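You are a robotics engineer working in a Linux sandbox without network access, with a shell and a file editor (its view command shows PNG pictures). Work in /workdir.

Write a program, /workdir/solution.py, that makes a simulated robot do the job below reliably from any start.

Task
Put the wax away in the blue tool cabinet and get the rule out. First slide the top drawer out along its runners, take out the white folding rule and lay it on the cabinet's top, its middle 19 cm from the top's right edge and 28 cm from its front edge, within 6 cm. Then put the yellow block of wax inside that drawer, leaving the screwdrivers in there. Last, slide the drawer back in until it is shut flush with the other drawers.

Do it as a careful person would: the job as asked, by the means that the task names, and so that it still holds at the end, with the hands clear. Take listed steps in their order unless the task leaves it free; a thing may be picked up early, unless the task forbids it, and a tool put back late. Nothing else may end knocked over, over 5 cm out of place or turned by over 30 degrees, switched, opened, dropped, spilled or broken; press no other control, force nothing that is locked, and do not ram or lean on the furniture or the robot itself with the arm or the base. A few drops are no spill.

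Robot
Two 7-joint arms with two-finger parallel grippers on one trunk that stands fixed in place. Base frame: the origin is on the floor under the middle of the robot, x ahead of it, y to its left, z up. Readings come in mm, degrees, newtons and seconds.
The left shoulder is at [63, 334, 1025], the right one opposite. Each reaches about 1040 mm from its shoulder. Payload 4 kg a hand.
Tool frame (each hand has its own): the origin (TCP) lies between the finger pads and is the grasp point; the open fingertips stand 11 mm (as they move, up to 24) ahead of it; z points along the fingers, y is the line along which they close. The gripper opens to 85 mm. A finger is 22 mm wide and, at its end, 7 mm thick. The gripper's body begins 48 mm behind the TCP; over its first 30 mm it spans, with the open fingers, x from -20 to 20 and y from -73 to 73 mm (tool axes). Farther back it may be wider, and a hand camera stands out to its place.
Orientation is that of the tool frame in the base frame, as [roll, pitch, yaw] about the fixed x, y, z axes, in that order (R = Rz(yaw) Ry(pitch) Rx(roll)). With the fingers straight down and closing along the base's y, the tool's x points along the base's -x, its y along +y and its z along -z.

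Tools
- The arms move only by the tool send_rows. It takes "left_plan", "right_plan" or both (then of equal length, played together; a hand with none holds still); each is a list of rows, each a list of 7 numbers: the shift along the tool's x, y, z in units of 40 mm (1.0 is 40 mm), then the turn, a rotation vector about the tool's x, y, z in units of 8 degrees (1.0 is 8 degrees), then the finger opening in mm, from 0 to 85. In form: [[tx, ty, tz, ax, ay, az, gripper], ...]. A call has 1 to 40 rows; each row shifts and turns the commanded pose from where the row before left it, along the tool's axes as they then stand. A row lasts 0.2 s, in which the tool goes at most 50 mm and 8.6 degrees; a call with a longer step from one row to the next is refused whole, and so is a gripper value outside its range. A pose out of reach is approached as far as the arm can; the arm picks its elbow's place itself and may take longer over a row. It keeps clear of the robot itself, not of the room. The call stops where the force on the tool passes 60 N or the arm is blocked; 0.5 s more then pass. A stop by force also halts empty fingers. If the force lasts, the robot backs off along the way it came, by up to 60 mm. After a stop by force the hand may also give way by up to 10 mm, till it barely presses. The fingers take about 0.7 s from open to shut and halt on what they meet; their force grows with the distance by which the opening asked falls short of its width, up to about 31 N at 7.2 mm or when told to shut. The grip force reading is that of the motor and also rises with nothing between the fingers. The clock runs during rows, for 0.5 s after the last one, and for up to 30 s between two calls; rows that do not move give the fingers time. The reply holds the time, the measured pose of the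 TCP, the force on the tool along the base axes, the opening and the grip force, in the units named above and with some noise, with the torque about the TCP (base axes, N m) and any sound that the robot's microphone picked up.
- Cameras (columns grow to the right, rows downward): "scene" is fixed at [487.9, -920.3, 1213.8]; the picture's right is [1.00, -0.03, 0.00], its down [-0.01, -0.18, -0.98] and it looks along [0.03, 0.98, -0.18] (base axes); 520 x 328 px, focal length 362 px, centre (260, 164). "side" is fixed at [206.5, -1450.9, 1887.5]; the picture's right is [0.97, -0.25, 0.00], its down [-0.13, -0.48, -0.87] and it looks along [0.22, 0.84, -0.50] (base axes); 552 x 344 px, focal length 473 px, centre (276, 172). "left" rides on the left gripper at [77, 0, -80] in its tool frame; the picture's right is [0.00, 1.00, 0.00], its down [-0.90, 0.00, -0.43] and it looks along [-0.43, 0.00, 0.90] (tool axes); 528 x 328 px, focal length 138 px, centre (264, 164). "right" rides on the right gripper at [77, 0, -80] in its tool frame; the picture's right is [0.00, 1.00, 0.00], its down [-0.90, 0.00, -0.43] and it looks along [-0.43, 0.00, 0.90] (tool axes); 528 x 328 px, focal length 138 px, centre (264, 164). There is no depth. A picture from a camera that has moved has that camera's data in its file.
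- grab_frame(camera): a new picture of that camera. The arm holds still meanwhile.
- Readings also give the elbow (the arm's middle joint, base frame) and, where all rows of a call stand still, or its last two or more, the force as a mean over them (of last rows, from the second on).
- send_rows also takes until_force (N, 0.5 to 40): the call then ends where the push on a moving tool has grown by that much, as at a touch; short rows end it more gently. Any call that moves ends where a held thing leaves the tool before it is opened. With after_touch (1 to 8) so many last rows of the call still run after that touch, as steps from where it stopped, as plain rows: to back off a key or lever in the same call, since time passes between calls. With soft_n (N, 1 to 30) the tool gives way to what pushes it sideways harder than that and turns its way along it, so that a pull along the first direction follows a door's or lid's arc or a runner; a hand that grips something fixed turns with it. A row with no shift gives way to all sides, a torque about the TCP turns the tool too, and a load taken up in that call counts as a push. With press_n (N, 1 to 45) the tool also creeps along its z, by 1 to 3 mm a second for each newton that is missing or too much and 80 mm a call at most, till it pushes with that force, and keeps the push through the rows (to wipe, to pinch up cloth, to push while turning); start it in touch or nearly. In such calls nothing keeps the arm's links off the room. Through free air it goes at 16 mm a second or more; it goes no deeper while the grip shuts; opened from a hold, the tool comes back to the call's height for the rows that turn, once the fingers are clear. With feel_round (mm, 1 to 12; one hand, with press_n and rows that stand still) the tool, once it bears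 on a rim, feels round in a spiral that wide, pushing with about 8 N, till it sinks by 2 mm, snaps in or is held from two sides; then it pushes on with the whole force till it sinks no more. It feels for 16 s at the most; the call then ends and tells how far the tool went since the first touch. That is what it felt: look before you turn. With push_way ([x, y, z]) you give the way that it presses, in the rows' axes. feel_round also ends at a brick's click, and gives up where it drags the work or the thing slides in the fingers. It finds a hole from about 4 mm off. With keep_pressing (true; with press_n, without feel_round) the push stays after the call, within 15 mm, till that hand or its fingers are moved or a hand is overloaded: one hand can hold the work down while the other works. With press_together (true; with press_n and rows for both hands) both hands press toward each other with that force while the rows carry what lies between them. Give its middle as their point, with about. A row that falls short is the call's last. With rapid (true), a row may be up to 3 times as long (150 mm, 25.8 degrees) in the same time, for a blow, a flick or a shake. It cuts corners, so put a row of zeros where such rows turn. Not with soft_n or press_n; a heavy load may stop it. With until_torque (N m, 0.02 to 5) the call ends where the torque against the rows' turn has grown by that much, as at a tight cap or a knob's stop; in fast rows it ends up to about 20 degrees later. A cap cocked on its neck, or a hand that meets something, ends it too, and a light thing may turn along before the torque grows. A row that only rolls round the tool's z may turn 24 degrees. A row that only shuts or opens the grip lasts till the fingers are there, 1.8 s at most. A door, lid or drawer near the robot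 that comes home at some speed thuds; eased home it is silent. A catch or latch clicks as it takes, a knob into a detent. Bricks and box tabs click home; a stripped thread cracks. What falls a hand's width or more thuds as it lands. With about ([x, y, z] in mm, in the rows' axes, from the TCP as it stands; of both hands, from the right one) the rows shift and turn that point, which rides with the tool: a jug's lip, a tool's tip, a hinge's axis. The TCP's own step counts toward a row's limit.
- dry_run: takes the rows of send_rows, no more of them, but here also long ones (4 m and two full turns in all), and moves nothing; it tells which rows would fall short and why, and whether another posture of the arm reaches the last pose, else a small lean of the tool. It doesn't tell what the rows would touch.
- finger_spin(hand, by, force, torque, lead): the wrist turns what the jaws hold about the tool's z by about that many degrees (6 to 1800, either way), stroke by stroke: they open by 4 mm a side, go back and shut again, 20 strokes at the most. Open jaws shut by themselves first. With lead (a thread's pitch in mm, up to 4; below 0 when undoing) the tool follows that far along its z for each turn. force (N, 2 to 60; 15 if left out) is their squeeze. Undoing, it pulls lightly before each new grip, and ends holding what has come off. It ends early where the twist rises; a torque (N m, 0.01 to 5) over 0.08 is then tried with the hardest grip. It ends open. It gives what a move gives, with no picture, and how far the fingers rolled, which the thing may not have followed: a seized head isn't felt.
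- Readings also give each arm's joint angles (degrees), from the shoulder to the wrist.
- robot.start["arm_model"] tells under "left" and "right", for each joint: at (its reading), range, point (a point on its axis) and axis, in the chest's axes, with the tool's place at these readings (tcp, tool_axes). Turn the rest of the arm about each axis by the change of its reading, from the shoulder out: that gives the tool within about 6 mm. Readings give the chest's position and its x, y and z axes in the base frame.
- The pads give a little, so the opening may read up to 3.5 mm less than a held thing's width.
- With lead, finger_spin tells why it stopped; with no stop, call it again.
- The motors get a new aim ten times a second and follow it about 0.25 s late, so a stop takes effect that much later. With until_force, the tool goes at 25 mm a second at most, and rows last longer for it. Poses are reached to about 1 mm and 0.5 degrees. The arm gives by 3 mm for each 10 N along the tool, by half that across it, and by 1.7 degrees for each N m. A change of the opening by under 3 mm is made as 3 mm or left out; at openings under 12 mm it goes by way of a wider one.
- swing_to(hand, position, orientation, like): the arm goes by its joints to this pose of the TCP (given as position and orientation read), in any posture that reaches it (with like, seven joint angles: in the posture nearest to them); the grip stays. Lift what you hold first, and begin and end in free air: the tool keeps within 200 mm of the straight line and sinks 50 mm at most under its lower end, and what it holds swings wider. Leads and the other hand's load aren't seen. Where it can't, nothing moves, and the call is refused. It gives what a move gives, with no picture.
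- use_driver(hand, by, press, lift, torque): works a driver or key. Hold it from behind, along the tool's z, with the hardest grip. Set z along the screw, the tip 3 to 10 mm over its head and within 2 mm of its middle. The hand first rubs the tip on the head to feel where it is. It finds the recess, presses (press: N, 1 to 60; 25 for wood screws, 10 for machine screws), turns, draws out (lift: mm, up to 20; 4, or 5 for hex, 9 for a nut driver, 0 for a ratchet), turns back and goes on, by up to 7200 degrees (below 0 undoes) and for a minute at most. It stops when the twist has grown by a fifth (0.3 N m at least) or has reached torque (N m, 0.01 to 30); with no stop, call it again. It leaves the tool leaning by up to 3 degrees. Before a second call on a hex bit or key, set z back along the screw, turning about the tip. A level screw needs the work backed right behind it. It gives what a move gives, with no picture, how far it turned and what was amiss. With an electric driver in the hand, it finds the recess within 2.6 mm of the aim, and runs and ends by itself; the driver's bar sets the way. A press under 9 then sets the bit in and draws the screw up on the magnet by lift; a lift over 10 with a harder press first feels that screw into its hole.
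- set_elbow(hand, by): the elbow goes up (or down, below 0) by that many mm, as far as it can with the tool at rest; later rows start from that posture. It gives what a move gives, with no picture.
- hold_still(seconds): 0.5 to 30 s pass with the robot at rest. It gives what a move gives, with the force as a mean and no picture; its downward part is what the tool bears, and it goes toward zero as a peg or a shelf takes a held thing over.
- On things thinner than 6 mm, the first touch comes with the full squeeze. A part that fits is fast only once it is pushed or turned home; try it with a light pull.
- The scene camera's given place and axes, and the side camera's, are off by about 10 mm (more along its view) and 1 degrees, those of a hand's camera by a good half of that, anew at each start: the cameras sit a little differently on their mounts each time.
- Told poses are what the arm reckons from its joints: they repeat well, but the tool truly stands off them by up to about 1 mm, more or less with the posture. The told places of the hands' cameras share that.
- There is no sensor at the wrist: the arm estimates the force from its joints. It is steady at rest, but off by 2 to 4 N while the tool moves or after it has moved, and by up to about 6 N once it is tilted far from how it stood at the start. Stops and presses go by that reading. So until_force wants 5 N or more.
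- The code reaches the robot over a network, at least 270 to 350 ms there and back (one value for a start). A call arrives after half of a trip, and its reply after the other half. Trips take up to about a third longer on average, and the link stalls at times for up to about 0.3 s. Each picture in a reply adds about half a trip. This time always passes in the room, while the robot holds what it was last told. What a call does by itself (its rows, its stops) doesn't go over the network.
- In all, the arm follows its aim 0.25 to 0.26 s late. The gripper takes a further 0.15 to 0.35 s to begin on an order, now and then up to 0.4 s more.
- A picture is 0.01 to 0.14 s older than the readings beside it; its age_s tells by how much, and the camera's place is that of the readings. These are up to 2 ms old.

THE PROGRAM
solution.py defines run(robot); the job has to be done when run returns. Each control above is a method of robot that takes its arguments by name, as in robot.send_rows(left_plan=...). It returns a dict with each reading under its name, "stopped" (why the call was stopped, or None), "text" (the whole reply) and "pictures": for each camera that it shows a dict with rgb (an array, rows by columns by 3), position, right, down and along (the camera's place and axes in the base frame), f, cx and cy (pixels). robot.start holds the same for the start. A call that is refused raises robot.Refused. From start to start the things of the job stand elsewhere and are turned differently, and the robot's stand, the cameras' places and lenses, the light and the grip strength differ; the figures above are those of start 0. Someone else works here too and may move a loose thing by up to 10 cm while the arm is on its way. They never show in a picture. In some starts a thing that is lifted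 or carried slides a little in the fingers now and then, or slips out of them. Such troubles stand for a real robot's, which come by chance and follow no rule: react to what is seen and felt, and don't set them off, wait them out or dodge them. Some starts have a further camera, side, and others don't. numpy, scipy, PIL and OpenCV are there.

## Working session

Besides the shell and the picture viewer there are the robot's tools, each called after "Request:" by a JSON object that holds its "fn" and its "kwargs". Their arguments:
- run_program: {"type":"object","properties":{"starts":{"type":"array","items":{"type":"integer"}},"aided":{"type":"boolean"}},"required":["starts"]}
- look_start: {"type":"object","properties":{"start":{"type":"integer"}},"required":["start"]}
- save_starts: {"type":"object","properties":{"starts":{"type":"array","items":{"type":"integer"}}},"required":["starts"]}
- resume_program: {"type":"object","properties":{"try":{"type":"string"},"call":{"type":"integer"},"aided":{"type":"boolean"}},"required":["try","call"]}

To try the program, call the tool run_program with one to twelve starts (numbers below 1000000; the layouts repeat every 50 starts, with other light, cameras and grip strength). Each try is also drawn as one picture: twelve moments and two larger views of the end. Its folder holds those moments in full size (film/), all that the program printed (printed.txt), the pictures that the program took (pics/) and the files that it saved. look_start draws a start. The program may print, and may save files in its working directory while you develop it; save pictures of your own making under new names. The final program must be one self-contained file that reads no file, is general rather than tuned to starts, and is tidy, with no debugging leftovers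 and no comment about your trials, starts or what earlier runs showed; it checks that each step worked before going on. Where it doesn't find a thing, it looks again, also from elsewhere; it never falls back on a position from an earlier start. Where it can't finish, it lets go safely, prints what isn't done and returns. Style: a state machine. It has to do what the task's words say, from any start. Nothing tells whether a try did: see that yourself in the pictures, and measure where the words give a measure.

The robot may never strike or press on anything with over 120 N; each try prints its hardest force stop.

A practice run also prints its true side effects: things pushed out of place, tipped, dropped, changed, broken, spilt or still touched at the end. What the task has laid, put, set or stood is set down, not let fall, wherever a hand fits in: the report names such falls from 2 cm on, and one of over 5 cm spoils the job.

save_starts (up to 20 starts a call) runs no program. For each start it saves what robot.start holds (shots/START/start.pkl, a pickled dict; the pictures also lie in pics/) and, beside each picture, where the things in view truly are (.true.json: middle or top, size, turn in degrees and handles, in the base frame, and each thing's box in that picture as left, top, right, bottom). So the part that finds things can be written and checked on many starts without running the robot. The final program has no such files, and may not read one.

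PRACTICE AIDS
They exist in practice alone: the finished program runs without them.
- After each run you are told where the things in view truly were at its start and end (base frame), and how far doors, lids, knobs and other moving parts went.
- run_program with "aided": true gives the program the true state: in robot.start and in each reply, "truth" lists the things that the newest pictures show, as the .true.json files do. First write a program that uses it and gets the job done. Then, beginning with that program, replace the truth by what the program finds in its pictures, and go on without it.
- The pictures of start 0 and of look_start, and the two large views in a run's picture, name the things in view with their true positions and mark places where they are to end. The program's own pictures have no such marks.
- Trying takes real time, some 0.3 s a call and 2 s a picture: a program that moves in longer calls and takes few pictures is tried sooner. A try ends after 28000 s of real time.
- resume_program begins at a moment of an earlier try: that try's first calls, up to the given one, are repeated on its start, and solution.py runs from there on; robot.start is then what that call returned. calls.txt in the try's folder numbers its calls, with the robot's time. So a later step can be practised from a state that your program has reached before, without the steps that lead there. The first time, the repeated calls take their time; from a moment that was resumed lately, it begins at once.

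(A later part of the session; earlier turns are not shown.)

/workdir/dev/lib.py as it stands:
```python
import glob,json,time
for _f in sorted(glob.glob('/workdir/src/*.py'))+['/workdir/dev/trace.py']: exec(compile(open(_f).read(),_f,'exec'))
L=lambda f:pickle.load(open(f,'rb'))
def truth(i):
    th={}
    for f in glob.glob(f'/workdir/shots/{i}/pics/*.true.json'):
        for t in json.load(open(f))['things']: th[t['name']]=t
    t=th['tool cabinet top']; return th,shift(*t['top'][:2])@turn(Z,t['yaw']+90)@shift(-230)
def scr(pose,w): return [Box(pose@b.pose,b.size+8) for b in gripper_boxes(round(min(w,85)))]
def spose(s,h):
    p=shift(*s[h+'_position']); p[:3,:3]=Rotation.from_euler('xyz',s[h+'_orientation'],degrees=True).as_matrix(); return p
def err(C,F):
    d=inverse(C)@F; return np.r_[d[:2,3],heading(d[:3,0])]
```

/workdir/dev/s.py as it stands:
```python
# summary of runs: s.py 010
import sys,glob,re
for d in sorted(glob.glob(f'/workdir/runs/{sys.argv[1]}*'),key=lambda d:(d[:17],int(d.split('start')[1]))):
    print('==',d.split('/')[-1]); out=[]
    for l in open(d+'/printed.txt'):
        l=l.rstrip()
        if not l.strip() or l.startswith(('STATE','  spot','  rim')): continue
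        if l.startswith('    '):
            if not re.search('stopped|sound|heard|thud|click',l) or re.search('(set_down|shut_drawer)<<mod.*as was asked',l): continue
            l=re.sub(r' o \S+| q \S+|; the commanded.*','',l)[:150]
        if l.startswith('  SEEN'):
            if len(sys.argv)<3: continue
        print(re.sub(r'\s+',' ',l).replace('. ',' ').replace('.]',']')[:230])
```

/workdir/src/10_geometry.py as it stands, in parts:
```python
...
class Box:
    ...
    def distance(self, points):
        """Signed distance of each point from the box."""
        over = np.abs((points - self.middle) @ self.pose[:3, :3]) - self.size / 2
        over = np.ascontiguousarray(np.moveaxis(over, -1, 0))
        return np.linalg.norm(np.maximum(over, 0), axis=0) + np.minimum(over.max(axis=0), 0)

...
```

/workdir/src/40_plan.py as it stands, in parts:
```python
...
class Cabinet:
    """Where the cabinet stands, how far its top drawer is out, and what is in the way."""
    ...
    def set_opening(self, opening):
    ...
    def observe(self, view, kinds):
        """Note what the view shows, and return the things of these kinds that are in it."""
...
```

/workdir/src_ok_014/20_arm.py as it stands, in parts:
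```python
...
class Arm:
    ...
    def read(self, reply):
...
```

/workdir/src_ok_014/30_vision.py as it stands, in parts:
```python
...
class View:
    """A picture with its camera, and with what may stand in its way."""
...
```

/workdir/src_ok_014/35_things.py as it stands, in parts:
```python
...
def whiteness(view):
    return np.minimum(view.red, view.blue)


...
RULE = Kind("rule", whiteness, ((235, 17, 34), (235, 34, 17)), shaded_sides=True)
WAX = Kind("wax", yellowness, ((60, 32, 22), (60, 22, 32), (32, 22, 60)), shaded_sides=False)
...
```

Request:
{"fn": "run_program", "kwargs": {"starts": [154,8,9,10,11,12,14,15,16,17], "aided": true}}

```text
start 154: the program ran to its end; ended at 333 s after 87 calls; force stops 0; side effects: none; picture: runs/015_start154/film.png
truly, at the start (base frame, mm): top tool cabinet drawer middle [537.0, -324.0, 841.0], slid to 0.0 (shut 0.0, open 375.0); tool cabinet top top [614.0, -402.0, 960.0], turned -135.0 degrees; beeswax block middle [497.0, -313.0, 971.0], turned 124.0 degrees; safety goggles middle [761.0, -228.0, 997.0], turned -120.0 degrees
truly, at the end (base frame, mm): top tool cabinet drawer middle [537.0, -324.0, 841.0], slid to -0.0 (shut 0.0, open 375.0); folding rule middle [543.0, -542.0, 977.0], turned -179.0 degrees; tool cabinet top top [614.0, -402.0, 960.0], turned -135.0 degrees; beeswax block middle [516.0, -321.0, 810.0], turned 75.0 degrees
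truly, parts that move: top tool cabinet drawer slides from 0 (shut) to 375 (open) mm: 0 at the start, 0 to 160.9 on the way, -0 at the end; second tool cabinet drawer slides from 0 (shut) to 375 (open) mm: 0 at the start, 0 to 0 on the way, 0 at the end; third tool cabinet drawer slides from 0 (shut) to 375 (open) mm: 0 at the start, 0 to 0 on the way, 0 at the end

start 8: the program ran to its end; ended at 418 s after 129 calls; force stops 0; side effects: none; picture: runs/015_start8/film.png
truly, at the start (base frame, mm): top tool cabinet drawer middle [609.0, 200.0, 841.0], slid to 0.0 (shut 0.0, open 375.0); tool cabinet top top [718.0, 200.0, 960.0], turned -90.0 degrees; beeswax block middle [588.0, -31.0, 971.0], turned 42.0 degrees; safety goggles middle [699.0, 389.0, 997.0], turned -75.0 degrees
truly, at the end (base frame, mm): top tool cabinet drawer middle [609.0, 200.0, 841.0], slid to -0.0 (shut 0.0, open 375.0); folding rule middle [743.0, 50.0, 977.0], turned 0.0 degrees; tool cabinet top top [718.0, 200.0, 960.0], turned -90.0 degrees; beeswax block middle [659.0, 99.0, 810.0], turned 75.0 degrees; safety goggles middle [699.0, 389.0, 997.0], turned -75.0 degrees; stubby screwdriver middle [572.0, 389.0, 815.0], turned -65.0 degrees
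truly, parts that move: top tool cabinet drawer slides from 0 (shut) to 375 (open) mm: 0 at the start, 0 to 314.5 on the way, -0 at the end; second tool cabinet drawer slides from 0 (shut) to 375 (open) mm: 0 at the start, 0 to 0 on the way, 0 at the end; third tool cabinet drawer slides from 0 (shut) to 375 (open) mm: 0 at the start, 0 to 0 on the way, 0 at the end

start 9: the program ran to its end; ended at 281 s after 84 calls; force stops 0; side effects: none; picture: runs/015_start9/film.png
truly, at the start (base frame, mm): top tool cabinet drawer middle [609.0, 150.0, 841.0], slid to 0.0 (shut 0.0, open 375.0); tool cabinet top top [718.0, 150.0, 960.0], turned -90.0 degrees; beeswax block middle [610.0, 93.0, 971.0], turned -2.0 degrees
truly, at the end (base frame, mm): top tool cabinet drawer middle [609.0, 150.0, 841.0], slid to -0.0 (shut 0.0, open 375.0); folding rule middle [769.0, -1.0, 977.0], turned -135.0 degrees; tool cabinet top top [718.0, 150.0, 960.0], turned -90.0 degrees; beeswax block middle [661.0, 47.0, 810.0], turned -29.0 degrees; safety goggles middle [699.0, 292.0, 997.0], turned -75.0 degrees
truly, parts that move: top tool cabinet drawer slides from 0 (shut) to 375 (open) mm: 0 at the start, 0 to 315.5 on the way, -0 at the end; second tool cabinet drawer slides from 0 (shut) to 375 (open) mm: 0 at the start, 0 to 0 on the way, 0 at the end; third tool cabinet drawer slides from 0 (shut) to 375 (open) mm: 0 at the start, 0 to 0 on the way, 0 at the end

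start 10: the program ran to its end; ended at 285 s after 86 calls; force stops 0; side effects: none; picture: runs/015_start10/film.png
truly, at the start (base frame, mm): top tool cabinet drawer middle [609.0, 100.0, 841.0], slid to 0.0 (shut 0.0, open 375.0); tool cabinet top top [718.0, 100.0, 960.0], turned -90.0 degrees; beeswax block middle [541.0, 39.0, 971.0], turned -63.0 degrees; safety goggles middle [626.0, 200.0, 997.0], turned -75.0 degrees
truly, at the end (base frame, mm): top tool cabinet drawer middle [609.0, 100.0, 841.0], slid to -0.0 (shut 0.0, open 375.0); folding rule middle [769.0, -52.0, 977.0], turned -60.0 degrees; tool cabinet top top [718.0, 100.0, 960.0], turned -90.0 degrees; beeswax block middle [658.0, -2.0, 810.0], turned -75.0 degrees; safety goggles middle [626.0, 200.0, 997.0], turned -75.0 degrees
truly, parts that move: top tool cabinet drawer slides from 0 (shut) to 375 (open) mm: 0 at the start, 0 to 313.8 on the way, -0 at the end; second tool cabinet drawer slides from 0 (shut) to 375 (open) mm: 0 at the start, 0 to 0 on the way, 0 at the end; third tool cabinet drawer slides from 0 (shut) to 375 (open) mm: 0 at the start, 0 to 0 on the way, 0 at the end

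start 11: the program ran to its end; ended at 293 s after 89 calls; force stops 0; side effects: none; picture: runs/015_start11/film.png
truly, at the start (base frame, mm): top tool cabinet drawer middle [609.0, 200.0, 841.0], slid to 0.0 (shut 0.0, open 375.0); tool cabinet top top [718.0, 200.0, 960.0], turned -90.0 degrees; beeswax block middle [609.0, 125.0, 971.0], turned -86.0 degrees; safety goggles middle [602.0, 300.0, 997.0], turned -75.0 degrees
truly, at the end (base frame, mm): top tool cabinet drawer middle [609.0, 200.0, 841.0], slid to -0.0 (shut 0.0, open 375.0); folding rule middle [769.0, 43.0, 977.0], turned 105.0 degrees; tool cabinet top top [718.0, 200.0, 960.0], turned -90.0 degrees; beeswax block middle [657.0, 99.0, 810.0], turned -105.0 degrees; safety goggles middle [602.0, 300.0, 997.0], turned -75.0 degrees
truly, parts that move: top tool cabinet drawer slides from 0 (shut) to 375 (open) mm: 0 at the start, 0 to 312.5 on the way, -0 at the end; second tool cabinet drawer slides from 0 (shut) to 375 (open) mm: 0 at the start, 0 to 0 on the way, 0 at the end; third tool cabinet drawer slides from 0 (shut) to 375 (open) mm: 0 at the start, 0 to 0 on the way, 0 at the end

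start 12: the program ran to its end; ended at 304 s after 97 calls; force stops 0; side effects: none; picture: runs/015_start12/film.png
truly, at the start (base frame, mm): top tool cabinet drawer middle [659.0, 150.0, 841.0], slid to 0.0 (shut 0.0, open 375.0); tool cabinet top top [768.0, 150.0, 960.0], turned -90.0 degrees; beeswax block middle [726.0, 186.0, 971.0], turned 3.0 degrees; safety goggles middle [749.0, 341.0, 997.0], turned -75.0 degrees
truly, at the end (base frame, mm): top tool cabinet drawer middle [659.0, 150.0, 841.0], slid to -0.0 (shut 0.0, open 375.0); folding rule middle [821.0, 1.0, 977.0], turned -135.0 degrees; tool cabinet top top [768.0, 150.0, 960.0], turned -90.0 degrees; beeswax block middle [707.0, 48.0, 810.0], turned 30.0 degrees; safety goggles middle [749.0, 341.0, 997.0], turned -75.0 degrees
truly, parts that move: top tool cabinet drawer slides from 0 (shut) to 375 (open) mm: 0 at the start, 0 to 313.6 on the way, -0 at the end; second tool cabinet drawer slides from 0 (shut) to 375 (open) mm: 0 at the start, 0 to 0 on the way, 0 at the end; third tool cabinet drawer slides from 0 (shut) to 375 (open) mm: 0 at the start, 0 to 0 on the way, 0 at the end

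start 14: the program ran to its end; ended at 310 s after 100 calls; force stops 0; side effects: none; picture: runs/015_start14/film.png
truly, at the start (base frame, mm): top tool cabinet drawer middle [609.0, 150.0, 841.0], slid to 0.0 (shut 0.0, open 375.0); tool cabinet top top [718.0, 150.0, 960.0], turned -90.0 degrees; beeswax block middle [627.0, 166.0, 971.0], turned 15.0 degrees; safety goggles middle [699.0, 317.0, 997.0], turned -75.0 degrees
truly, at the end (base frame, mm): top tool cabinet drawer middle [609.0, 150.0, 841.0], slid to -0.0 (shut 0.0, open 375.0); folding rule middle [769.0, -2.0, 977.0], turned -180.0 degrees; tool cabinet top top [718.0, 150.0, 960.0], turned -90.0 degrees; beeswax block middle [695.0, 45.0, 810.0], turned -90.0 degrees; safety goggles middle [699.0, 317.0, 997.0], turned -75.0 degrees
truly, parts that move: top tool cabinet drawer slides from 0 (shut) to 375 (open) mm: 0 at the start, 0 to 314.6 on the way, -0 at the end; second tool cabinet drawer slides from 0 (shut) to 375 (open) mm: 0 at the start, 0 to 0 on the way, 0 at the end; third tool cabinet drawer slides from 0 (shut) to 375 (open) mm: 0 at the start, 0 to 0 on the way, 0 at the end

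start 15: the program ran to its end; ended at 283 s after 88 calls; force stops 0; side effects: none; picture: runs/015_start15/film.png
truly, at the start (base frame, mm): top tool cabinet drawer middle [609.0, 150.0, 841.0], slid to 0.0 (shut 0.0, open 375.0); tool cabinet top top [718.0, 150.0, 960.0], turned -90.0 degrees; beeswax block middle [585.0, 188.0, 971.0], turned 70.0 degrees; safety goggles middle [699.0, 370.0, 997.0], turned -75.0 degrees
truly, at the end (base frame, mm): top tool cabinet drawer middle [609.0, 150.0, 841.0], slid to -0.0 (shut 0.0, open 375.0); folding rule middle [769.0, -1.0, 977.0], turned -180.0 degrees; tool cabinet top top [718.0, 150.0, 960.0], turned -90.0 degrees; beeswax block middle [658.0, 48.0, 810.0], turned 46.0 degrees; safety goggles middle [699.0, 370.0, 997.0], turned -75.0 degrees
truly, parts that move: top tool cabinet drawer slides from 0 (shut) to 375 (open) mm: 0 at the start, 0 to 315.5 on the way, -0 at the end; second tool cabinet drawer slides from 0 (shut) to 375 (open) mm: 0 at the start, 0 to 0 on the way, 0 at the end; third tool cabinet drawer slides from 0 (shut) to 375 (open) mm: 0 at the start, 0 to 0 on the way, 0 at the end

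start 16: the program ran to its end; ended at 284 s after 86 calls; force stops 0; side effects: none; picture: runs/015_start16/film.png
truly, at the start (base frame, mm): top tool cabinet drawer middle [659.0, 100.0, 841.0], slid to 0.0 (shut 0.0, open 375.0); tool cabinet top top [768.0, 100.0, 960.0], turned -90.0 degrees; beeswax block middle [660.0, 49.0, 971.0], turned 77.0 degrees; safety goggles middle [749.0, 308.0, 997.0], turned -75.0 degrees
truly, at the end (base frame, mm): top tool cabinet drawer middle [659.0, 100.0, 841.0], slid to -0.0 (shut 0.0, open 375.0); folding rule middle [797.0, -52.0, 977.0], turned 150.0 degrees; tool cabinet top top [768.0, 100.0, 960.0], turned -90.0 degrees; beeswax block middle [711.0, -2.0, 810.0], turned 60.0 degrees
truly, parts that move: top tool cabinet drawer slides from 0 (shut) to 375 (open) mm: 0 at the start, 0 to 317 on the way, -0 at the end; second tool cabinet drawer slides from 0 (shut) to 375 (open) mm: 0 at the start, 0 to 0 on the way, 0 at the end; third tool cabinet drawer slides from 0 (shut) to 375 (open) mm: 0 at the start, 0 to 0 on the way, 0 at the end

start 17: the program ran to its end; ended at 380 s after 113 calls; force stops 0; side effects: none; picture: runs/015_start17/film.png
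truly, at the start (base frame, mm): top tool cabinet drawer middle [609.0, 100.0, 841.0], slid to 0.0 (shut 0.0, open 375.0); tool cabinet top top [718.0, 100.0, 960.0], turned -90.0 degrees; beeswax block middle [560.0, 176.0, 971.0], turned -7.0 degrees
truly, at the end (base frame, mm): top tool cabinet drawer middle [609.0, 100.0, 841.0], slid to -0.0 (shut 0.0, open 375.0); folding rule middle [748.0, -53.0, 968.0], turned -30.0 degrees; tool cabinet top top [718.0, 100.0, 960.0], turned -90.0 degrees; beeswax block middle [660.0, -92.0, 810.0], turned -45.0 degrees; safety goggles middle [699.0, 328.0, 997.0], turned -75.0 degrees
truly, parts that move: top tool cabinet drawer slides from 0 (shut) to 375 (open) mm: 0 at the start, 0 to 315.2 on the way, -0 at the end; second tool cabinet drawer slides from 0 (shut) to 375 (open) mm: 0 at the start, 0 to 0 on the way, 0 at the end; third tool cabinet drawer slides from 0 (shut) to 375 (open) mm: 0 at the start, 0 to 0 on the way, 0 at the end
```

```bash
cd /workdir && sed -i "s/if not l.strip() or l.startswith(('STATE','  spot','  rim')): continue/if not l.strip() or l.startswith(('STATE','  spot','  rim')) or (len(sys.argv)<3 and l.startswith(('  FRAME','  PULLED','  OPENING','  SHUT'))): continue/" dev/s.py; python dev/s.py 015 | uniq -c | cut -c7-200
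```

```text
1 == 015_start8
1  PLAN r c14/g3 o61 r447 l(19,-23) roll39 aside0
1  148.1 r ease<pick_up 286,58,1034 F 1,-1,-1 w 0.0 heard: thud stopped in row 35 (right hand): the held thing left the tool
1 PICK_UP: stopped in row 35 (right hand): the held thing left the tool; the commanded pose is now the measured one
1  PLAN l c10/g10 o61 r350 l(11,17) roll-33 aside0
1  PLAN l c21/g10 o30 r736 l(8,-19) roll-158 aside0
1  PLAN r c0/g0 o76 r605 l(-0,-0) roll10 aside0
1  258.5 r ease<pick_up 590,-32,1024 F 1,-1,-1 w 0.0 stopped in row 6 (right hand): the held thing left the tool
1 PICK_UP: stopped in row 6 (right hand): the held thing left the tool; the commanded pose is now the measured one
1  PLAN l c51/g46 o54 r339 l(-28,-4) roll-34 aside2
1 PICK_UP: the rule isn't seen where it was
1  PLAN l c2/g2 o76 r638 l(19,-7) roll70 aside0
1 PICK_UP: the wax lies elsewhere now
1  PLAN r c12/g1 o76 r623 l(3,-10) roll15 aside0
1  PLAN r c3/g1 o45 r514 l(3,-9) roll18 aside0
1 The job is done.
1 == 015_start9
1  PLAN r c3/g3 o61 r515 l(28,-12) roll67 aside0
1  PLAN r c2/g3 o30 r776 l(10,-28) roll20 aside0
1  PLAN l c0/g0 o76 r599 l(-0,-0) roll23 aside0
1  PLAN l c0/g0 o45 r400 l(-0,-0) roll15 aside0
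1 The job is done.
1 == 015_start10
1  PLAN l c7/g4 o61 r363 l(-37,-15) roll-69 aside0
1  PLAN l c6/g4 o30 r797 l(-21,-34) roll-32 aside0
1  PLAN l c30/g10 o85 r561 l(-8,5) roll-122 aside0
1  PLAN l c0/g10 o73 r438 l(-9,4) roll-116 aside0
1 The job is done.
1 == 015_start11
1  PLAN l c4/g4 o61 r363 l(-39,-10) roll-76 aside0
1  PLAN l c8/g4 o30 r757 l(-32,-24) roll-54 aside0
1  PLAN l c0/g0 o76 r585 l(0,-0) roll113 aside0
1  PLAN l c3/g0 o45 r367 l(0,-0) roll114 aside0
1 The job is done.
1 == 015_start12
1  PLAN r c4/g4 o61 r533 l(38,-12) roll73 aside10
1  PLAN r c2/g4 o30 r820 l(15,-37) roll22 aside0
1  PLAN l c16/g15 o52 r676 l(8,-29) roll15 aside0
1  196.8 l ease<pick_up 721,185,1038 F 1,-3,-2 w 0.0 stopped in row 8 (left hand): the held thing left the tool
1 PICK_UP: stopped in row 8 (left hand): the held thing left the tool; the commanded pose is now the measured one
1  PLAN l c23/g1 o76 r680 l(3,-10) roll15 aside0
1  PLAN l c2/g1 o45 r436 l(9,-3) roll70 aside0
1 The job is done.
1 == 015_start14
1  PLAN l c14/g3 o61 r357 l(-24,-18) roll-54 aside0
1  PLAN l c3/g3 o30 r776 l(13,-27) roll25 aside0
1  156.1 l set_down 674,-15,1039 F 2,-1,-1 w 0.0 stopped in row 20 (left hand): the held thing left the tool
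1 SET_DOWN: stopped in row 20 (left hand): the held thing left the tool; the commanded pose is now the measured one
1  PLAN l c3/g3 o61 r667 l(2,-30) roll3 aside0
1  PLAN l c1/g3 o30 r776 l(13,-27) roll25 aside0
1  PLAN l c0/g0 o76 r590 l(-0,-0) roll33 aside0
1  PLAN l c14/g0 o45 r427 l(-0,0) roll-48 aside0
1 The job is done.
1 == 015_start15
1  PLAN l c3/g3 o61 r364 l(25,17) roll124 aside0
1  PLAN l c4/g3 o30 r773 l(13,-27) roll25 aside0
1  PLAN l c0/g0 o76 r540 l(0,0) roll-97 aside0
1  PLAN l c0/g0 o45 r398 l(-0,0) roll-90 aside0
1 The job is done.
1 == 015_start16
1  PLAN l c9/g3 o61 r546 l(-30,4) roll-98 aside8
1  PLAN l c63/g3 o30 r822 l(-1,-30) roll-2 aside0
1  PLAN l c12/g4 o76 r659 l(-39,-7) roll-79 aside0
1  PLAN l c0/g4 o45 r468 l(-39,-10) roll-76 aside0
1 The job is done.
1 == 015_start17
1  PLAN l c10/g3 o61 r369 l(22,20) roll133 aside0
1  151.4 l ease<pick_up 326,72,911 F -1,-2,-1 w 0.0 stopped in row 14 (left hand): the held thing left the tool
1 PICK_UP: stopped in row 14 (left hand): the held thing left the tool; the commanded pose is now the measured one
1  PLAN l c16/g3 o61 r362 l(-23,-19) roll-50 aside0
1  195.4 l ease<pick_up 327,90,920 F 0,1,0 w 0.0 stopped in row 16 (left hand): the held thing left the tool
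1 PICK_UP: stopped in row 16 (left hand): the held thing left the tool; the commanded pose is now the measured one
1  PLAN l c15/g14 o78 r384 l(14,14) roll136 aside0
1  PLAN l c27/g14 o47 r755 l(-0,-20) roll-1 aside0
1  PLAN l c0/g0 o76 r524 l(-0,-0) roll13 aside0
1  PLAN l c2/g0 o45 r508 l(-0,-0) roll11 aside0
1 The job is done.
1 == 015_start154
1  PLAN r c194/g44 o37 r363 l(-18,-10) roll30 aside-19
1  PLAN r c0/g44 o30 r526 l(-0,-0) roll24 aside0
1  PLAN r c0/g0 o76 r433 l(0,-0) roll125 aside0
1  PLAN r c96/g0 o45 r364 l(-0,-0) roll56 aside-25
1 The job is done.
```

```bash
cd /workdir && python dev/s.py 015_start8 v | grep -A7 'row 6' | cut -c1-200; python dev/s.py 015_start16 v | grep SEEN | cut -c1-200; cat dev/dbg.py; grep -h SEEN runs/015*/printed.txt | python -c "
import sys,re
for l in sys.stdin:
    for m in re.finditer(r'(rule|wax) \[.*?\] yaw \d+ m([\d.]+) (\[.*?\])? err \[(.*?)\] (-?\d+)',l):
        e=[float(x) for x in m.group(4).split()]
        if max(map(abs,e))>8 or abs(int(m.group(5)))>8 or float(m.group(2))<.78: print(l[:11],m.group(0))
"
```

```text
 258.5 r ease<pick_up 590,-32,1024 F 1,-1,-1 w 0.0 stopped in row 6 (right hand): the held thing left the tool
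PICK_UP: stopped in row 6 (right hand): the held thing left the tool; the commanded pose is now the measured one
 SEEN #19 rule [-229 -148 808] yaw 88 m0.65 [235 34 17] err [-485 3 -170] 88 wax [ 105 -232 971] yaw 38 m0.98 err [3 0 0] 0 clutter 528 150
 PLAN l c51/g46 o54 r339 l(-28,-4) roll-34 aside2
 SEEN #20 clutter 528 150
PICK_UP: the rule isn't seen where it was
 SEEN #21 clutter 528 150
 SEEN #22 clutter 528 148
 SEEN #23 rule [ 255 -149 977] yaw 179 m0.95 err [-0 1 0] -1 wax [ 101 -232 971] yaw 36 m0.93 err [-2 1 0] -2 clutter 454 148
 SEEN #6 wax [122 -50 971] yaw 77 m0.98 err [-1 -1 0] 0 clutter 548 0
 SEEN #8 rule [-169 -218 816] yaw 27 m0.98 err [-0 -0 0] -0 clutter 548 66
 SEEN #9 rule [-170 -219 816] yaw 27 m0.94 err [-0 -1 0] -0 clutter 548 61
 SEEN #10 rule [-167 -221 816] yaw 26 m0.88 err [ 2 -3 0] -1 clutter 548 61
 SEEN #11 rule [ 258 -148 977] yaw 150 m0.98 err [-2 2 0] 0 clutter 548 61
 SEEN #12 rule [ 258 -149 977] yaw 150 m0.97 err [-2 2 0] 0 wax [121 -48 971] yaw 76 m0.96 err [-2 1 0] -1 clutter 495 61
 SEEN #13 rule [ 256 -148 977] yaw 150 m0.97 err [-4 2 0] -0 wax [123 -51 971] yaw 78 m0.99 err [ 0 -2 0] 1 clutter 495 61
 SEEN #14 rule [ 256 -148 977] yaw 150 m0.96 err [-4 2 0] -0 wax [123 -51 971] yaw 77 m0.99 err [ 1 -1 0] 0 clutter 495 61
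 SEEN #15 wax [-144 -100 810] yaw 61 m0.98 err [-1 -1 0] 1 clutter 495 61
 SEEN #16 rule [ 258 -149 977] yaw 150 m0.97 err [-2 2 0] 0 clutter 492 61
# dbg.py kind files... : draw the candidates of find_thing
exec(open('dev/lib.py').read())
kind={'rule':RULE,'wax':WAX}[sys.argv[1]]; ims=[]
orig=fit_thing
for f in sys.argv[2:]:
    r=L(f); pic=list(r['pictures'].values())[0]; cab=Cabinet(r['frame']); cab.set_opening(r['opening']); c=[]
    def fit_thing(view,blob,*a):
        t=orig(view,blob,*a); c.append((t,blob,a)); return t
    v=View(pic,r['mount'],scr(r['pose'],max(r['width'],0))); got=cab.observe(v,[kind])
    c.sort(key=lambda x:-x[0].match); print(f,bool(got),[(round(t.match,2),cab.local(t.middle).round().tolist(),a[0],a[2]) for t,b,a in c[:3]])
    im=((pic['rgb'][...,::-1]/255.)**.7*255).astype('u1')
    px=np.moveaxis(np.indices(im.shape[:2])[::-1],0,-1); z=c[0][0].floor.z if c else MAT_Z
    hid=~v.sees(v.on_level(px,z+20)); im[hid]=im[hid]*.7+(0,0,60)
    im=cv2.resize(im,None,fx=1.5,fy=1.5)
    if c:
        t,b,a=c[0]
        for k in cv2.findContours(np.uint8(b),0,1)[0]: cv2.polylines(im,[np.int32(k*1.5)],True,(0,255,0),1)
        cv2.polylines(im,[np.int32(cv2.convexHull(np.float32(v.project(t.corners()).clip(-3e3,3e3)))*1.5)],True,(255,0,255),1)
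    ims.append(im)
if len(ims)%2: ims.append(ims[0]*0)
cv2.imwrite('view/z.png',np.vstack([np.hstack(ims[k:k+2]) for k in range(0,len(ims),2)]))
  SEEN #16  rule [-220. -113.  816.] yaw 87 m0.77  err [-501.   36. -161.] 87
  SEEN #16  wax [-149.  -99.  810.] yaw 36 m0.66  err [-6.  2.  0.] -10
  SEEN #10  rule [-32. -23. 816.] yaw 47 m0.73  err [-3. -1.  0.] 1
  SEEN #20  rule [-232.  103.  816.] yaw 94 m0.73  err [-493.  254. -152.] -56
  SEEN #13  rule [-204. -132.  816.] yaw 97 m0.76  err [0. 3. 0.] 0
  SEEN #13  wax [-235.  216.  810.] yaw 96 m0.70  err [-334.  448. -161.] 54
  SEEN #17  rule [-215. -132.  816.] yaw 88 m0.70  err [-470.   19. -161.] 88
  SEEN #19  rule [-229. -148.  808.] yaw 88 m0.65 [235  34  17] err [-485.    3. -170.] 88
  SEEN #24  rule [ 258. -151.  977.] yaw 179 m0.76  err [ 2. -2.  0.] -1
  SEEN #25  rule [ 258. -151.  977.] yaw 179 m0.76  err [ 2. -2.  0.] -1
```

```bash
cd /workdir && cat > dev/bad.py <<'E'
import sys,re,glob
for f in sorted(sum([glob.glob(f'/workdir/runs/{a}*/printed.txt') for a in sys.argv[1:]],[])):
  for l in open(f):
    for m in re.finditer(r'(rule|wax) \[.*?\] yaw \d+ m([\d.]+) (\[.*?\])? err \[(.*?)\] (-?\d+)',l):
        e=[float(x) for x in m.group(4).split()]
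        if max(map(abs,e))>8 or abs(int(m.group(5)))>8 or float(m.group(2))<.78: print(f.split('/')[-2],l[:11],m.group(0))
E
python dev/bad.py 015
```

```text
015_start14   SEEN #16  rule [-220. -113.  816.] yaw 87 m0.77  err [-501.   36. -161.] 87
015_start15   SEEN #16  wax [-149.  -99.  810.] yaw 36 m0.66  err [-6.  2.  0.] -10
015_start154   SEEN #10  rule [-32. -23. 816.] yaw 47 m0.73  err [-3. -1.  0.] 1
015_start17   SEEN #20  rule [-232.  103.  816.] yaw 94 m0.73  err [-493.  254. -152.] -56
015_start8   SEEN #13  rule [-204. -132.  816.] yaw 97 m0.76  err [0. 3. 0.] 0
015_start8   SEEN #13  wax [-235.  216.  810.] yaw 96 m0.70  err [-334.  448. -161.] 54
015_start8   SEEN #17  rule [-215. -132.  816.] yaw 88 m0.70  err [-470.   19. -161.] 88
015_start8   SEEN #19  rule [-229. -148.  808.] yaw 88 m0.65 [235  34  17] err [-485.    3. -170.] 88
015_start8   SEEN #24  rule [ 258. -151.  977.] yaw 179 m0.76  err [ 2. -2.  0.] -1
015_start8   SEEN #25  rule [ 258. -151.  977.] yaw 179 m0.76  err [ 2. -2.  0.] -1
```

```bash
cd /workdir && python dev/dbg.py rule runs/015_start14/shot_16* runs/015_start17/shot_20* runs/015_start8/shot_17* runs/015_start8/shot_19* runs/015_start8/shot_24* runs/015_start8/shot_13*; cp view/z.png view/y.png;  python dev/dbg.py wax runs/015_start15/shot_16* runs/015_start8/shot_13*
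```

```text
runs/015_start14/shot_16_left.pkl True [(np.float64(0.77), [-220.0, -113.0, 816.0], (235, 17, 34), 2), (np.float64(0.77), [-220.0, -113.0, 816.0], (235, 17, 34), 2), (np.float64(0.77), [-220.0, -113.0, 816.0], (235, 17, 34), 2)]
runs/015_start17/shot_20_left.pkl True [(np.float64(0.73), [-232.0, 103.0, 816.0], (235, 17, 34), 34), (np.float64(0.55), [-244.0, 102.0, 808.0], (235, 34, 17), 17), (np.float64(0.49), [166.0, 304.0, 968.0], (235, 34, 17), 17)]
runs/015_start8/shot_17_right.pkl True [(np.float64(0.7), [-215.0, -132.0, 816.0], (235, 17, 34), 34), (np.float64(0.61), [-230.0, -123.0, 808.0], (235, 34, 17), 17), (np.float64(0.27), [-215.0, -124.0, 808.0], (235, 34, 17), 2)]
runs/015_start8/shot_19_right.pkl True [(np.float64(0.65), [-229.0, -148.0, 808.0], (235, 34, 17), 2), (np.float64(0.57), [-237.0, -147.0, 808.0], (235, 34, 17), 17), (np.float64(0.56), [-219.0, -155.0, 816.0], (235, 17, 34), 34)]
runs/015_start8/shot_24_left.pkl True [(np.float64(0.76), [258.0, -151.0, 977.0], (235, 17, 34), 34), (np.float64(0.74), [258.0, -152.0, 977.0], (235, 17, 34), 34), (np.float64(0.62), [257.0, -147.0, 977.0], (235, 17, 34), 34)]
runs/015_start8/shot_13_left.pkl True [(np.float64(0.76), [-204.0, -132.0, 816.0], (235, 17, 34), 2), (np.float64(0.75), [-204.0, -131.0, 816.0], (235, 17, 34), 2), (np.float64(0.75), [-204.0, -131.0, 816.0], (235, 17, 34), 34)]
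runs/015_start15/shot_16_left.pkl True [(np.float64(0.66), [-149.0, -99.0, 810.0], (60, 32, 22), 22), (np.float64(0.62), [-147.0, -101.0, 810.0], (60, 32, 22), 22), (np.float64(0.62), [-147.0, -101.0, 810.0], (60, 32, 22), 22)]
runs/015_start8/shot_13_left.pkl True [(np.float64(0.7), [-235.0, 216.0, 810.0], (60, 32, 22), 22), (np.float64(0.59), [-235.0, 225.0, 810.0], (60, 32, 22), 22), (np.float64(0.59), [-235.0, 225.0, 810.0], (60, 32, 22), 22)]
```

View /workdir/view/y.png

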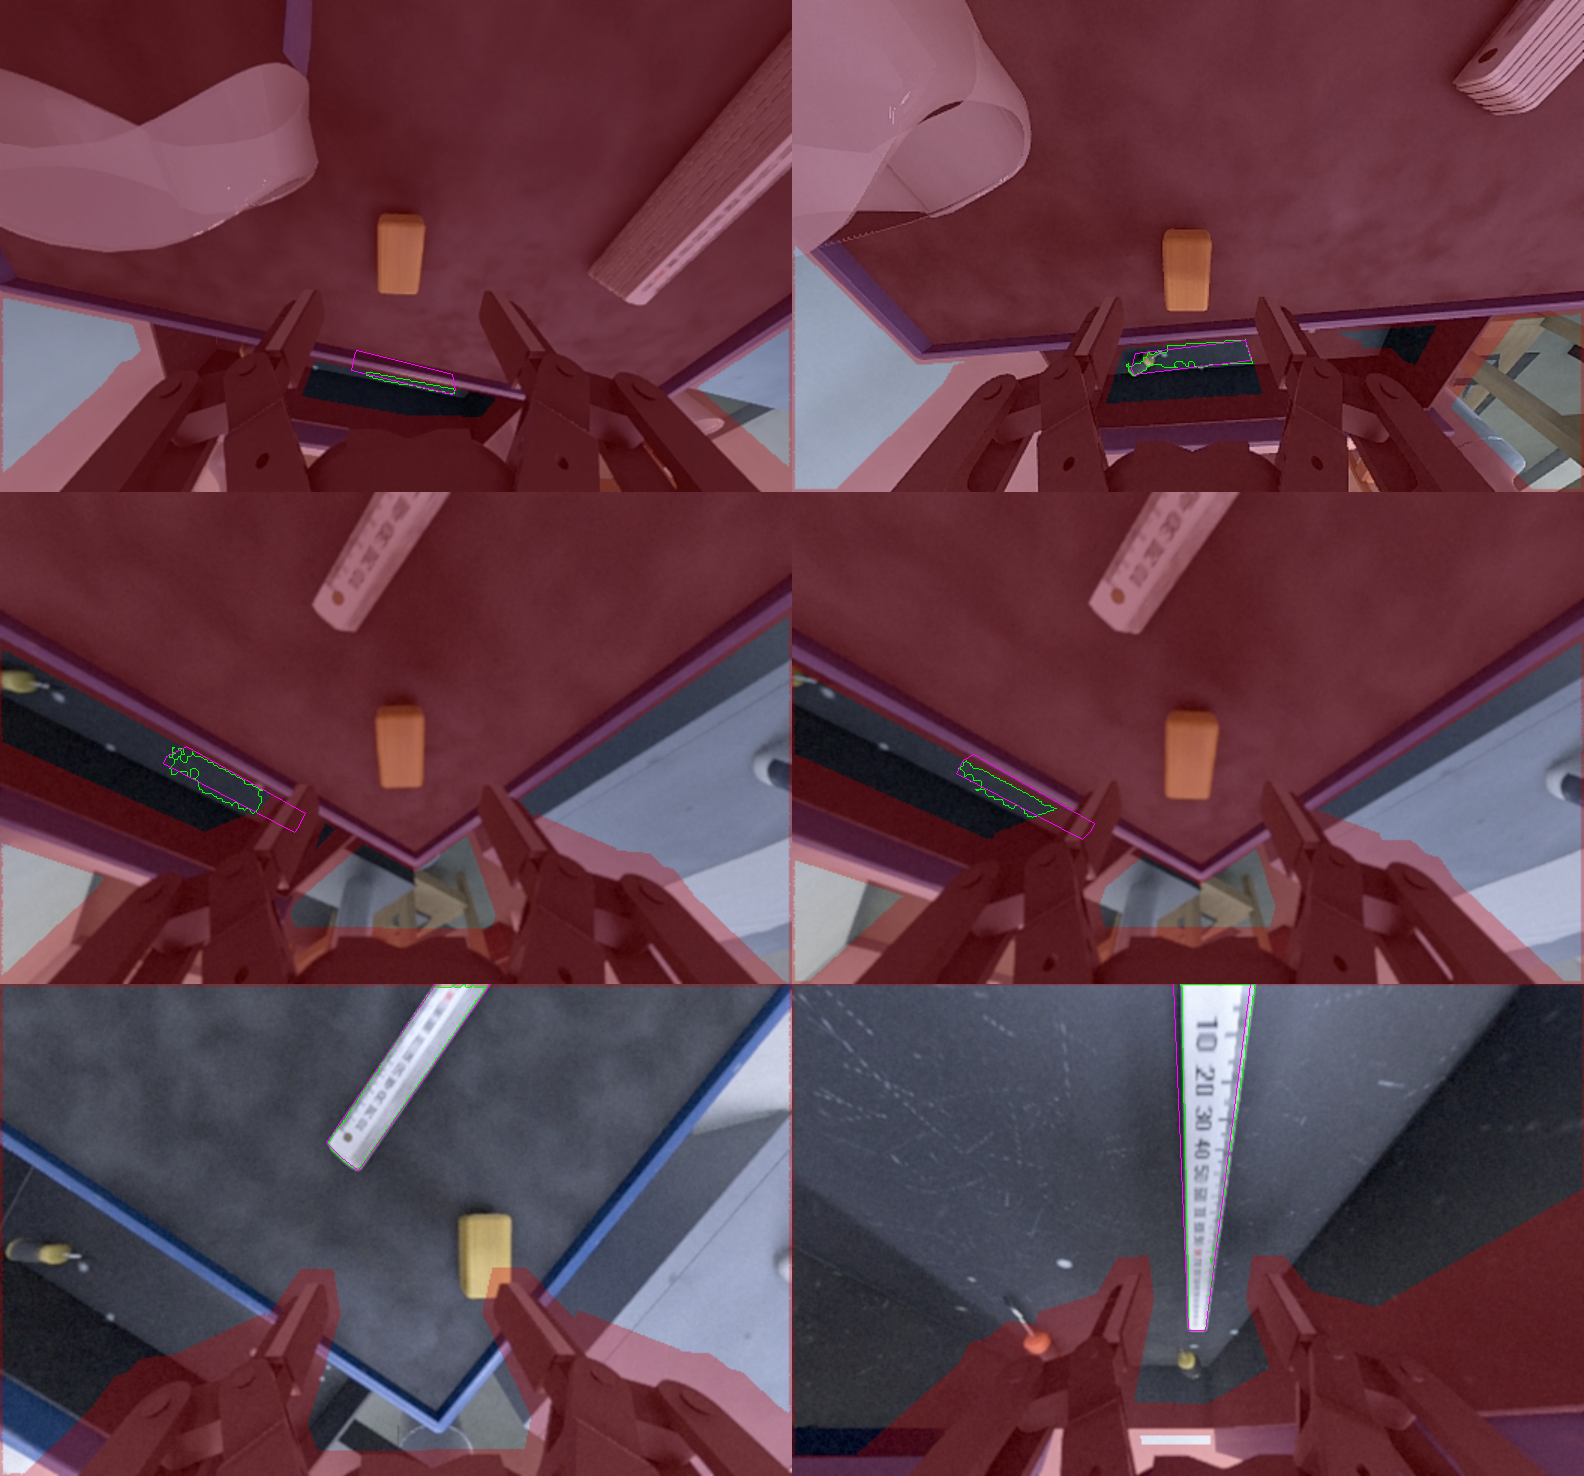

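View /workdir/view/z.png

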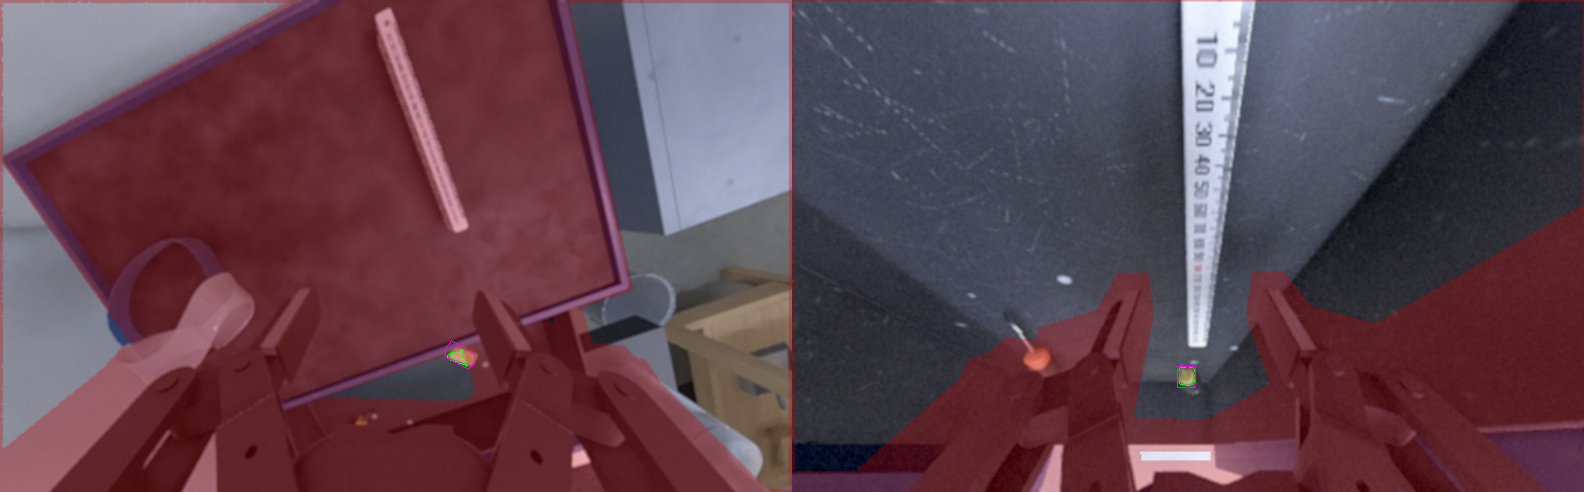

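```bash
cd /workdir && cat > dev/t16.py <<'E'
exec(open('dev/lib.py').read())
from multiprocessing import Pool
orig=fit_thing
def one(f):
    global fit_thing
    r=L(f)
    if 'frame' not in r: return []
    pic=list(r['pictures'].values())[0]; out=[]
    for kind,nm in ((RULE,'folding rule'),(WAX,'beeswax block')):
        cab=Cabinet(r['frame']); cab.set_opening(r['opening']); c=[]
        def fit_thing(view,blob,*a):
            t=orig(view,blob,*a); c.append((t,blob)); return t
        v=View(pic,r['mount'],scr(r['pose'],max(r['width'],0))); got=cab.observe(v,[kind]).get(kind); col=kind.colour(v)
        tt=r['TRUTH'].get(nm)
        for ok in (True,False):
            cc=[(t,b) for t,b in c if (tt is not None and np.linalg.norm(t.middle-tt['centre'])<40)==ok and t.floor.area.distance(t.middle)<0]
            if cc:
                t,b=max(cc,key=lambda x:x[0].match); d=t.middle-v.eye
                out.append((f[5:-4],kind.name,ok,t is got,t.match,np.percentile(col[b],75),np.percentile(col[b],75)/np.percentile(whiteness(v),99),np.percentile(col[b],75)/np.median(whiteness(v)),np.hypot(*d[:2])/-d[2],b.sum(),t.floor.z))
    return out
if __name__=='__main__':
    fs=sorted(sum([glob.glob(f'runs/{a}*/shot_*.pkl') for a in sys.argv[1:]],[]))
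    with Pool(2) as p: R=sum(p.map(one,fs),[])
    pickle.dump(R,open('/tmp/R.pkl','wb')); np.set_printoptions(precision=2)
    for k in ('rule','wax'):
        T=np.array([r[4:] for r in R if r[1]==k and r[2] and r[3]]); print(k,len(T)); print(np.percentile(T,[0,2,10,50,90,98,100],axis=0))
        for r in sorted([r for r in R if r[1]==k and not r[2]],key=lambda r:-r[4])[:14]: print('  ',r[0],r[3],np.array(r[4:]))
E
time OMP_NUM_THREADS=1 python dev/t16.py 010 011 014 015
```

```text
rule 231
[[    0.65    48.8      0.25     1.24     0.01   379.     799.  ]
 [    0.67   114.57     0.57     2.56     0.02   534.6    799.  ]
 [    0.83   132.41     0.78     3.37     0.04   703.     799.  ]
 [    0.95   161.23     1.02     4.52     0.3   1581.     799.  ]
 [    0.98   195.5      1.24     5.59     0.87  3873.     960.  ]
 [    0.99   205.19     1.34     8.75     1.61  7341.     960.  ]
 [    1.     208.31     1.39    10.61     3.08 13873.     960.  ]]
   011_start6/shot_14_right True [   0.91   28.78    0.17    0.84    1.25 1154.    799.  ]
   015_start11/shot_11_left False [  0.78  27.53   0.2    0.55   1.47 838.   799.  ]
   015_start14/shot_16_left True [  0.77  28.33   0.25   0.98   1.55 260.   799.  ]
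   011_start22/shot_22_right True [  0.76  54.44   0.34   1.42   0.81 749.   799.  ]
   010_start3/shot_12_left False [  0.76  53.82   0.34   1.32   0.85 573.   799.  ]
   011_start5/shot_16_left False [   0.76  205.96    1.39    4.79    0.35 1913.    799.  ]
   011_start22/shot_07_right True [  0.75 187.01   0.89   4.2    0.87 237.   799.  ]
   014_start54/shot_14_right False [   0.75  185.67    1.2     5.66    1.01 1474.    960.  ]
   015_start17/shot_20_left True [   0.73   30.86    0.19    0.75    1.37 1092.    799.  ]
   011_start6/shot_12_right False [  0.72  46.4    0.32   1.18   0.81 477.   799.  ]
   010_start2/shot_13_right False [  0.7   23.47   0.18   0.69   1.77 507.   799.  ]
   015_start8/shot_17_right True [   0.7    22.75    0.17    0.78    1.29 1092.    799.  ]
   011_start6/shot_13_right True [  0.7   29.94   0.17   0.83   1.29 748.   799.  ]
   011_start6/shot_16_right False [  0.69  56.59   0.38   1.37   0.84 572.   799.  ]
wax 203
[[   0.66   59.      0.29    1.58    0.01   70.    799.  ]
 [   0.73   63.91    0.33    1.7     0.07  159.4   799.  ]
 [   0.85   76.54    0.49    2.27    0.19  397.6   799.  ]
 [   0.94   96.29    0.6     2.62    0.65 1433.    960.  ]
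 [   0.98  119.2     0.73    2.91    1.44 1998.4   960.  ]
 [   0.99  132.93    0.81    3.14    1.79 2839.64  960.  ]
 [   0.99  142.75    1.21    4.6     1.91 3296.    960.  ]]
   015_start8/shot_13_left True [  0.7   77.16   0.41   2.26   4.71 147.   799.  ]
   015_start17/shot_16_left False [   0.64   54.08    0.3     1.73    0.63 1754.    799.  ]
   015_start11/shot_12_left False [  0.56  53.13   0.36   1.43   1.34  67.   799.  ]
   010_start2/shot_19_left False [  0.41  81.37   0.51   2.06   1.52  69.   799.  ]
   015_start17/shot_07_right False [   0.41  101.18    0.52    2.58    0.94 2540.    960.  ]
   015_start8/shot_17_right False [  0.4   57.38   0.42   1.97   1.97 281.   799.  ]
   015_start8/shot_21_left False [  0.39  45.37   0.28   1.37   1.27  86.   799.  ]
   015_start8/shot_26_right False [  0.36  47.63   0.32   1.44   1.96 134.   799.  ]
   011_start6/shot_10_right False [  0.35  53.5    0.28   1.6    0.57 746.   799.  ]
   015_start8/shot_07_right False [  0.34  95.44   0.5    2.41   2.11 119.   960.  ]
   015_start14/shot_19_left False [  0.34  58.36   0.35   1.9    0.97  34.   799.  ]
   015_start17/shot_14_left False [  0.33  85.21   0.43   1.84   0.82 157.   799.  ]
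   011_start27/shot_10_right False [  0.33  66.72   0.35   1.65   1.2  694.   799.  ]
   015_start8/shot_20_left False [  0.32  45.78   0.28   1.38   1.27  87.   799.  ]
real	8m55.128s
user	13m28.551s
sys	0m38.783s
```

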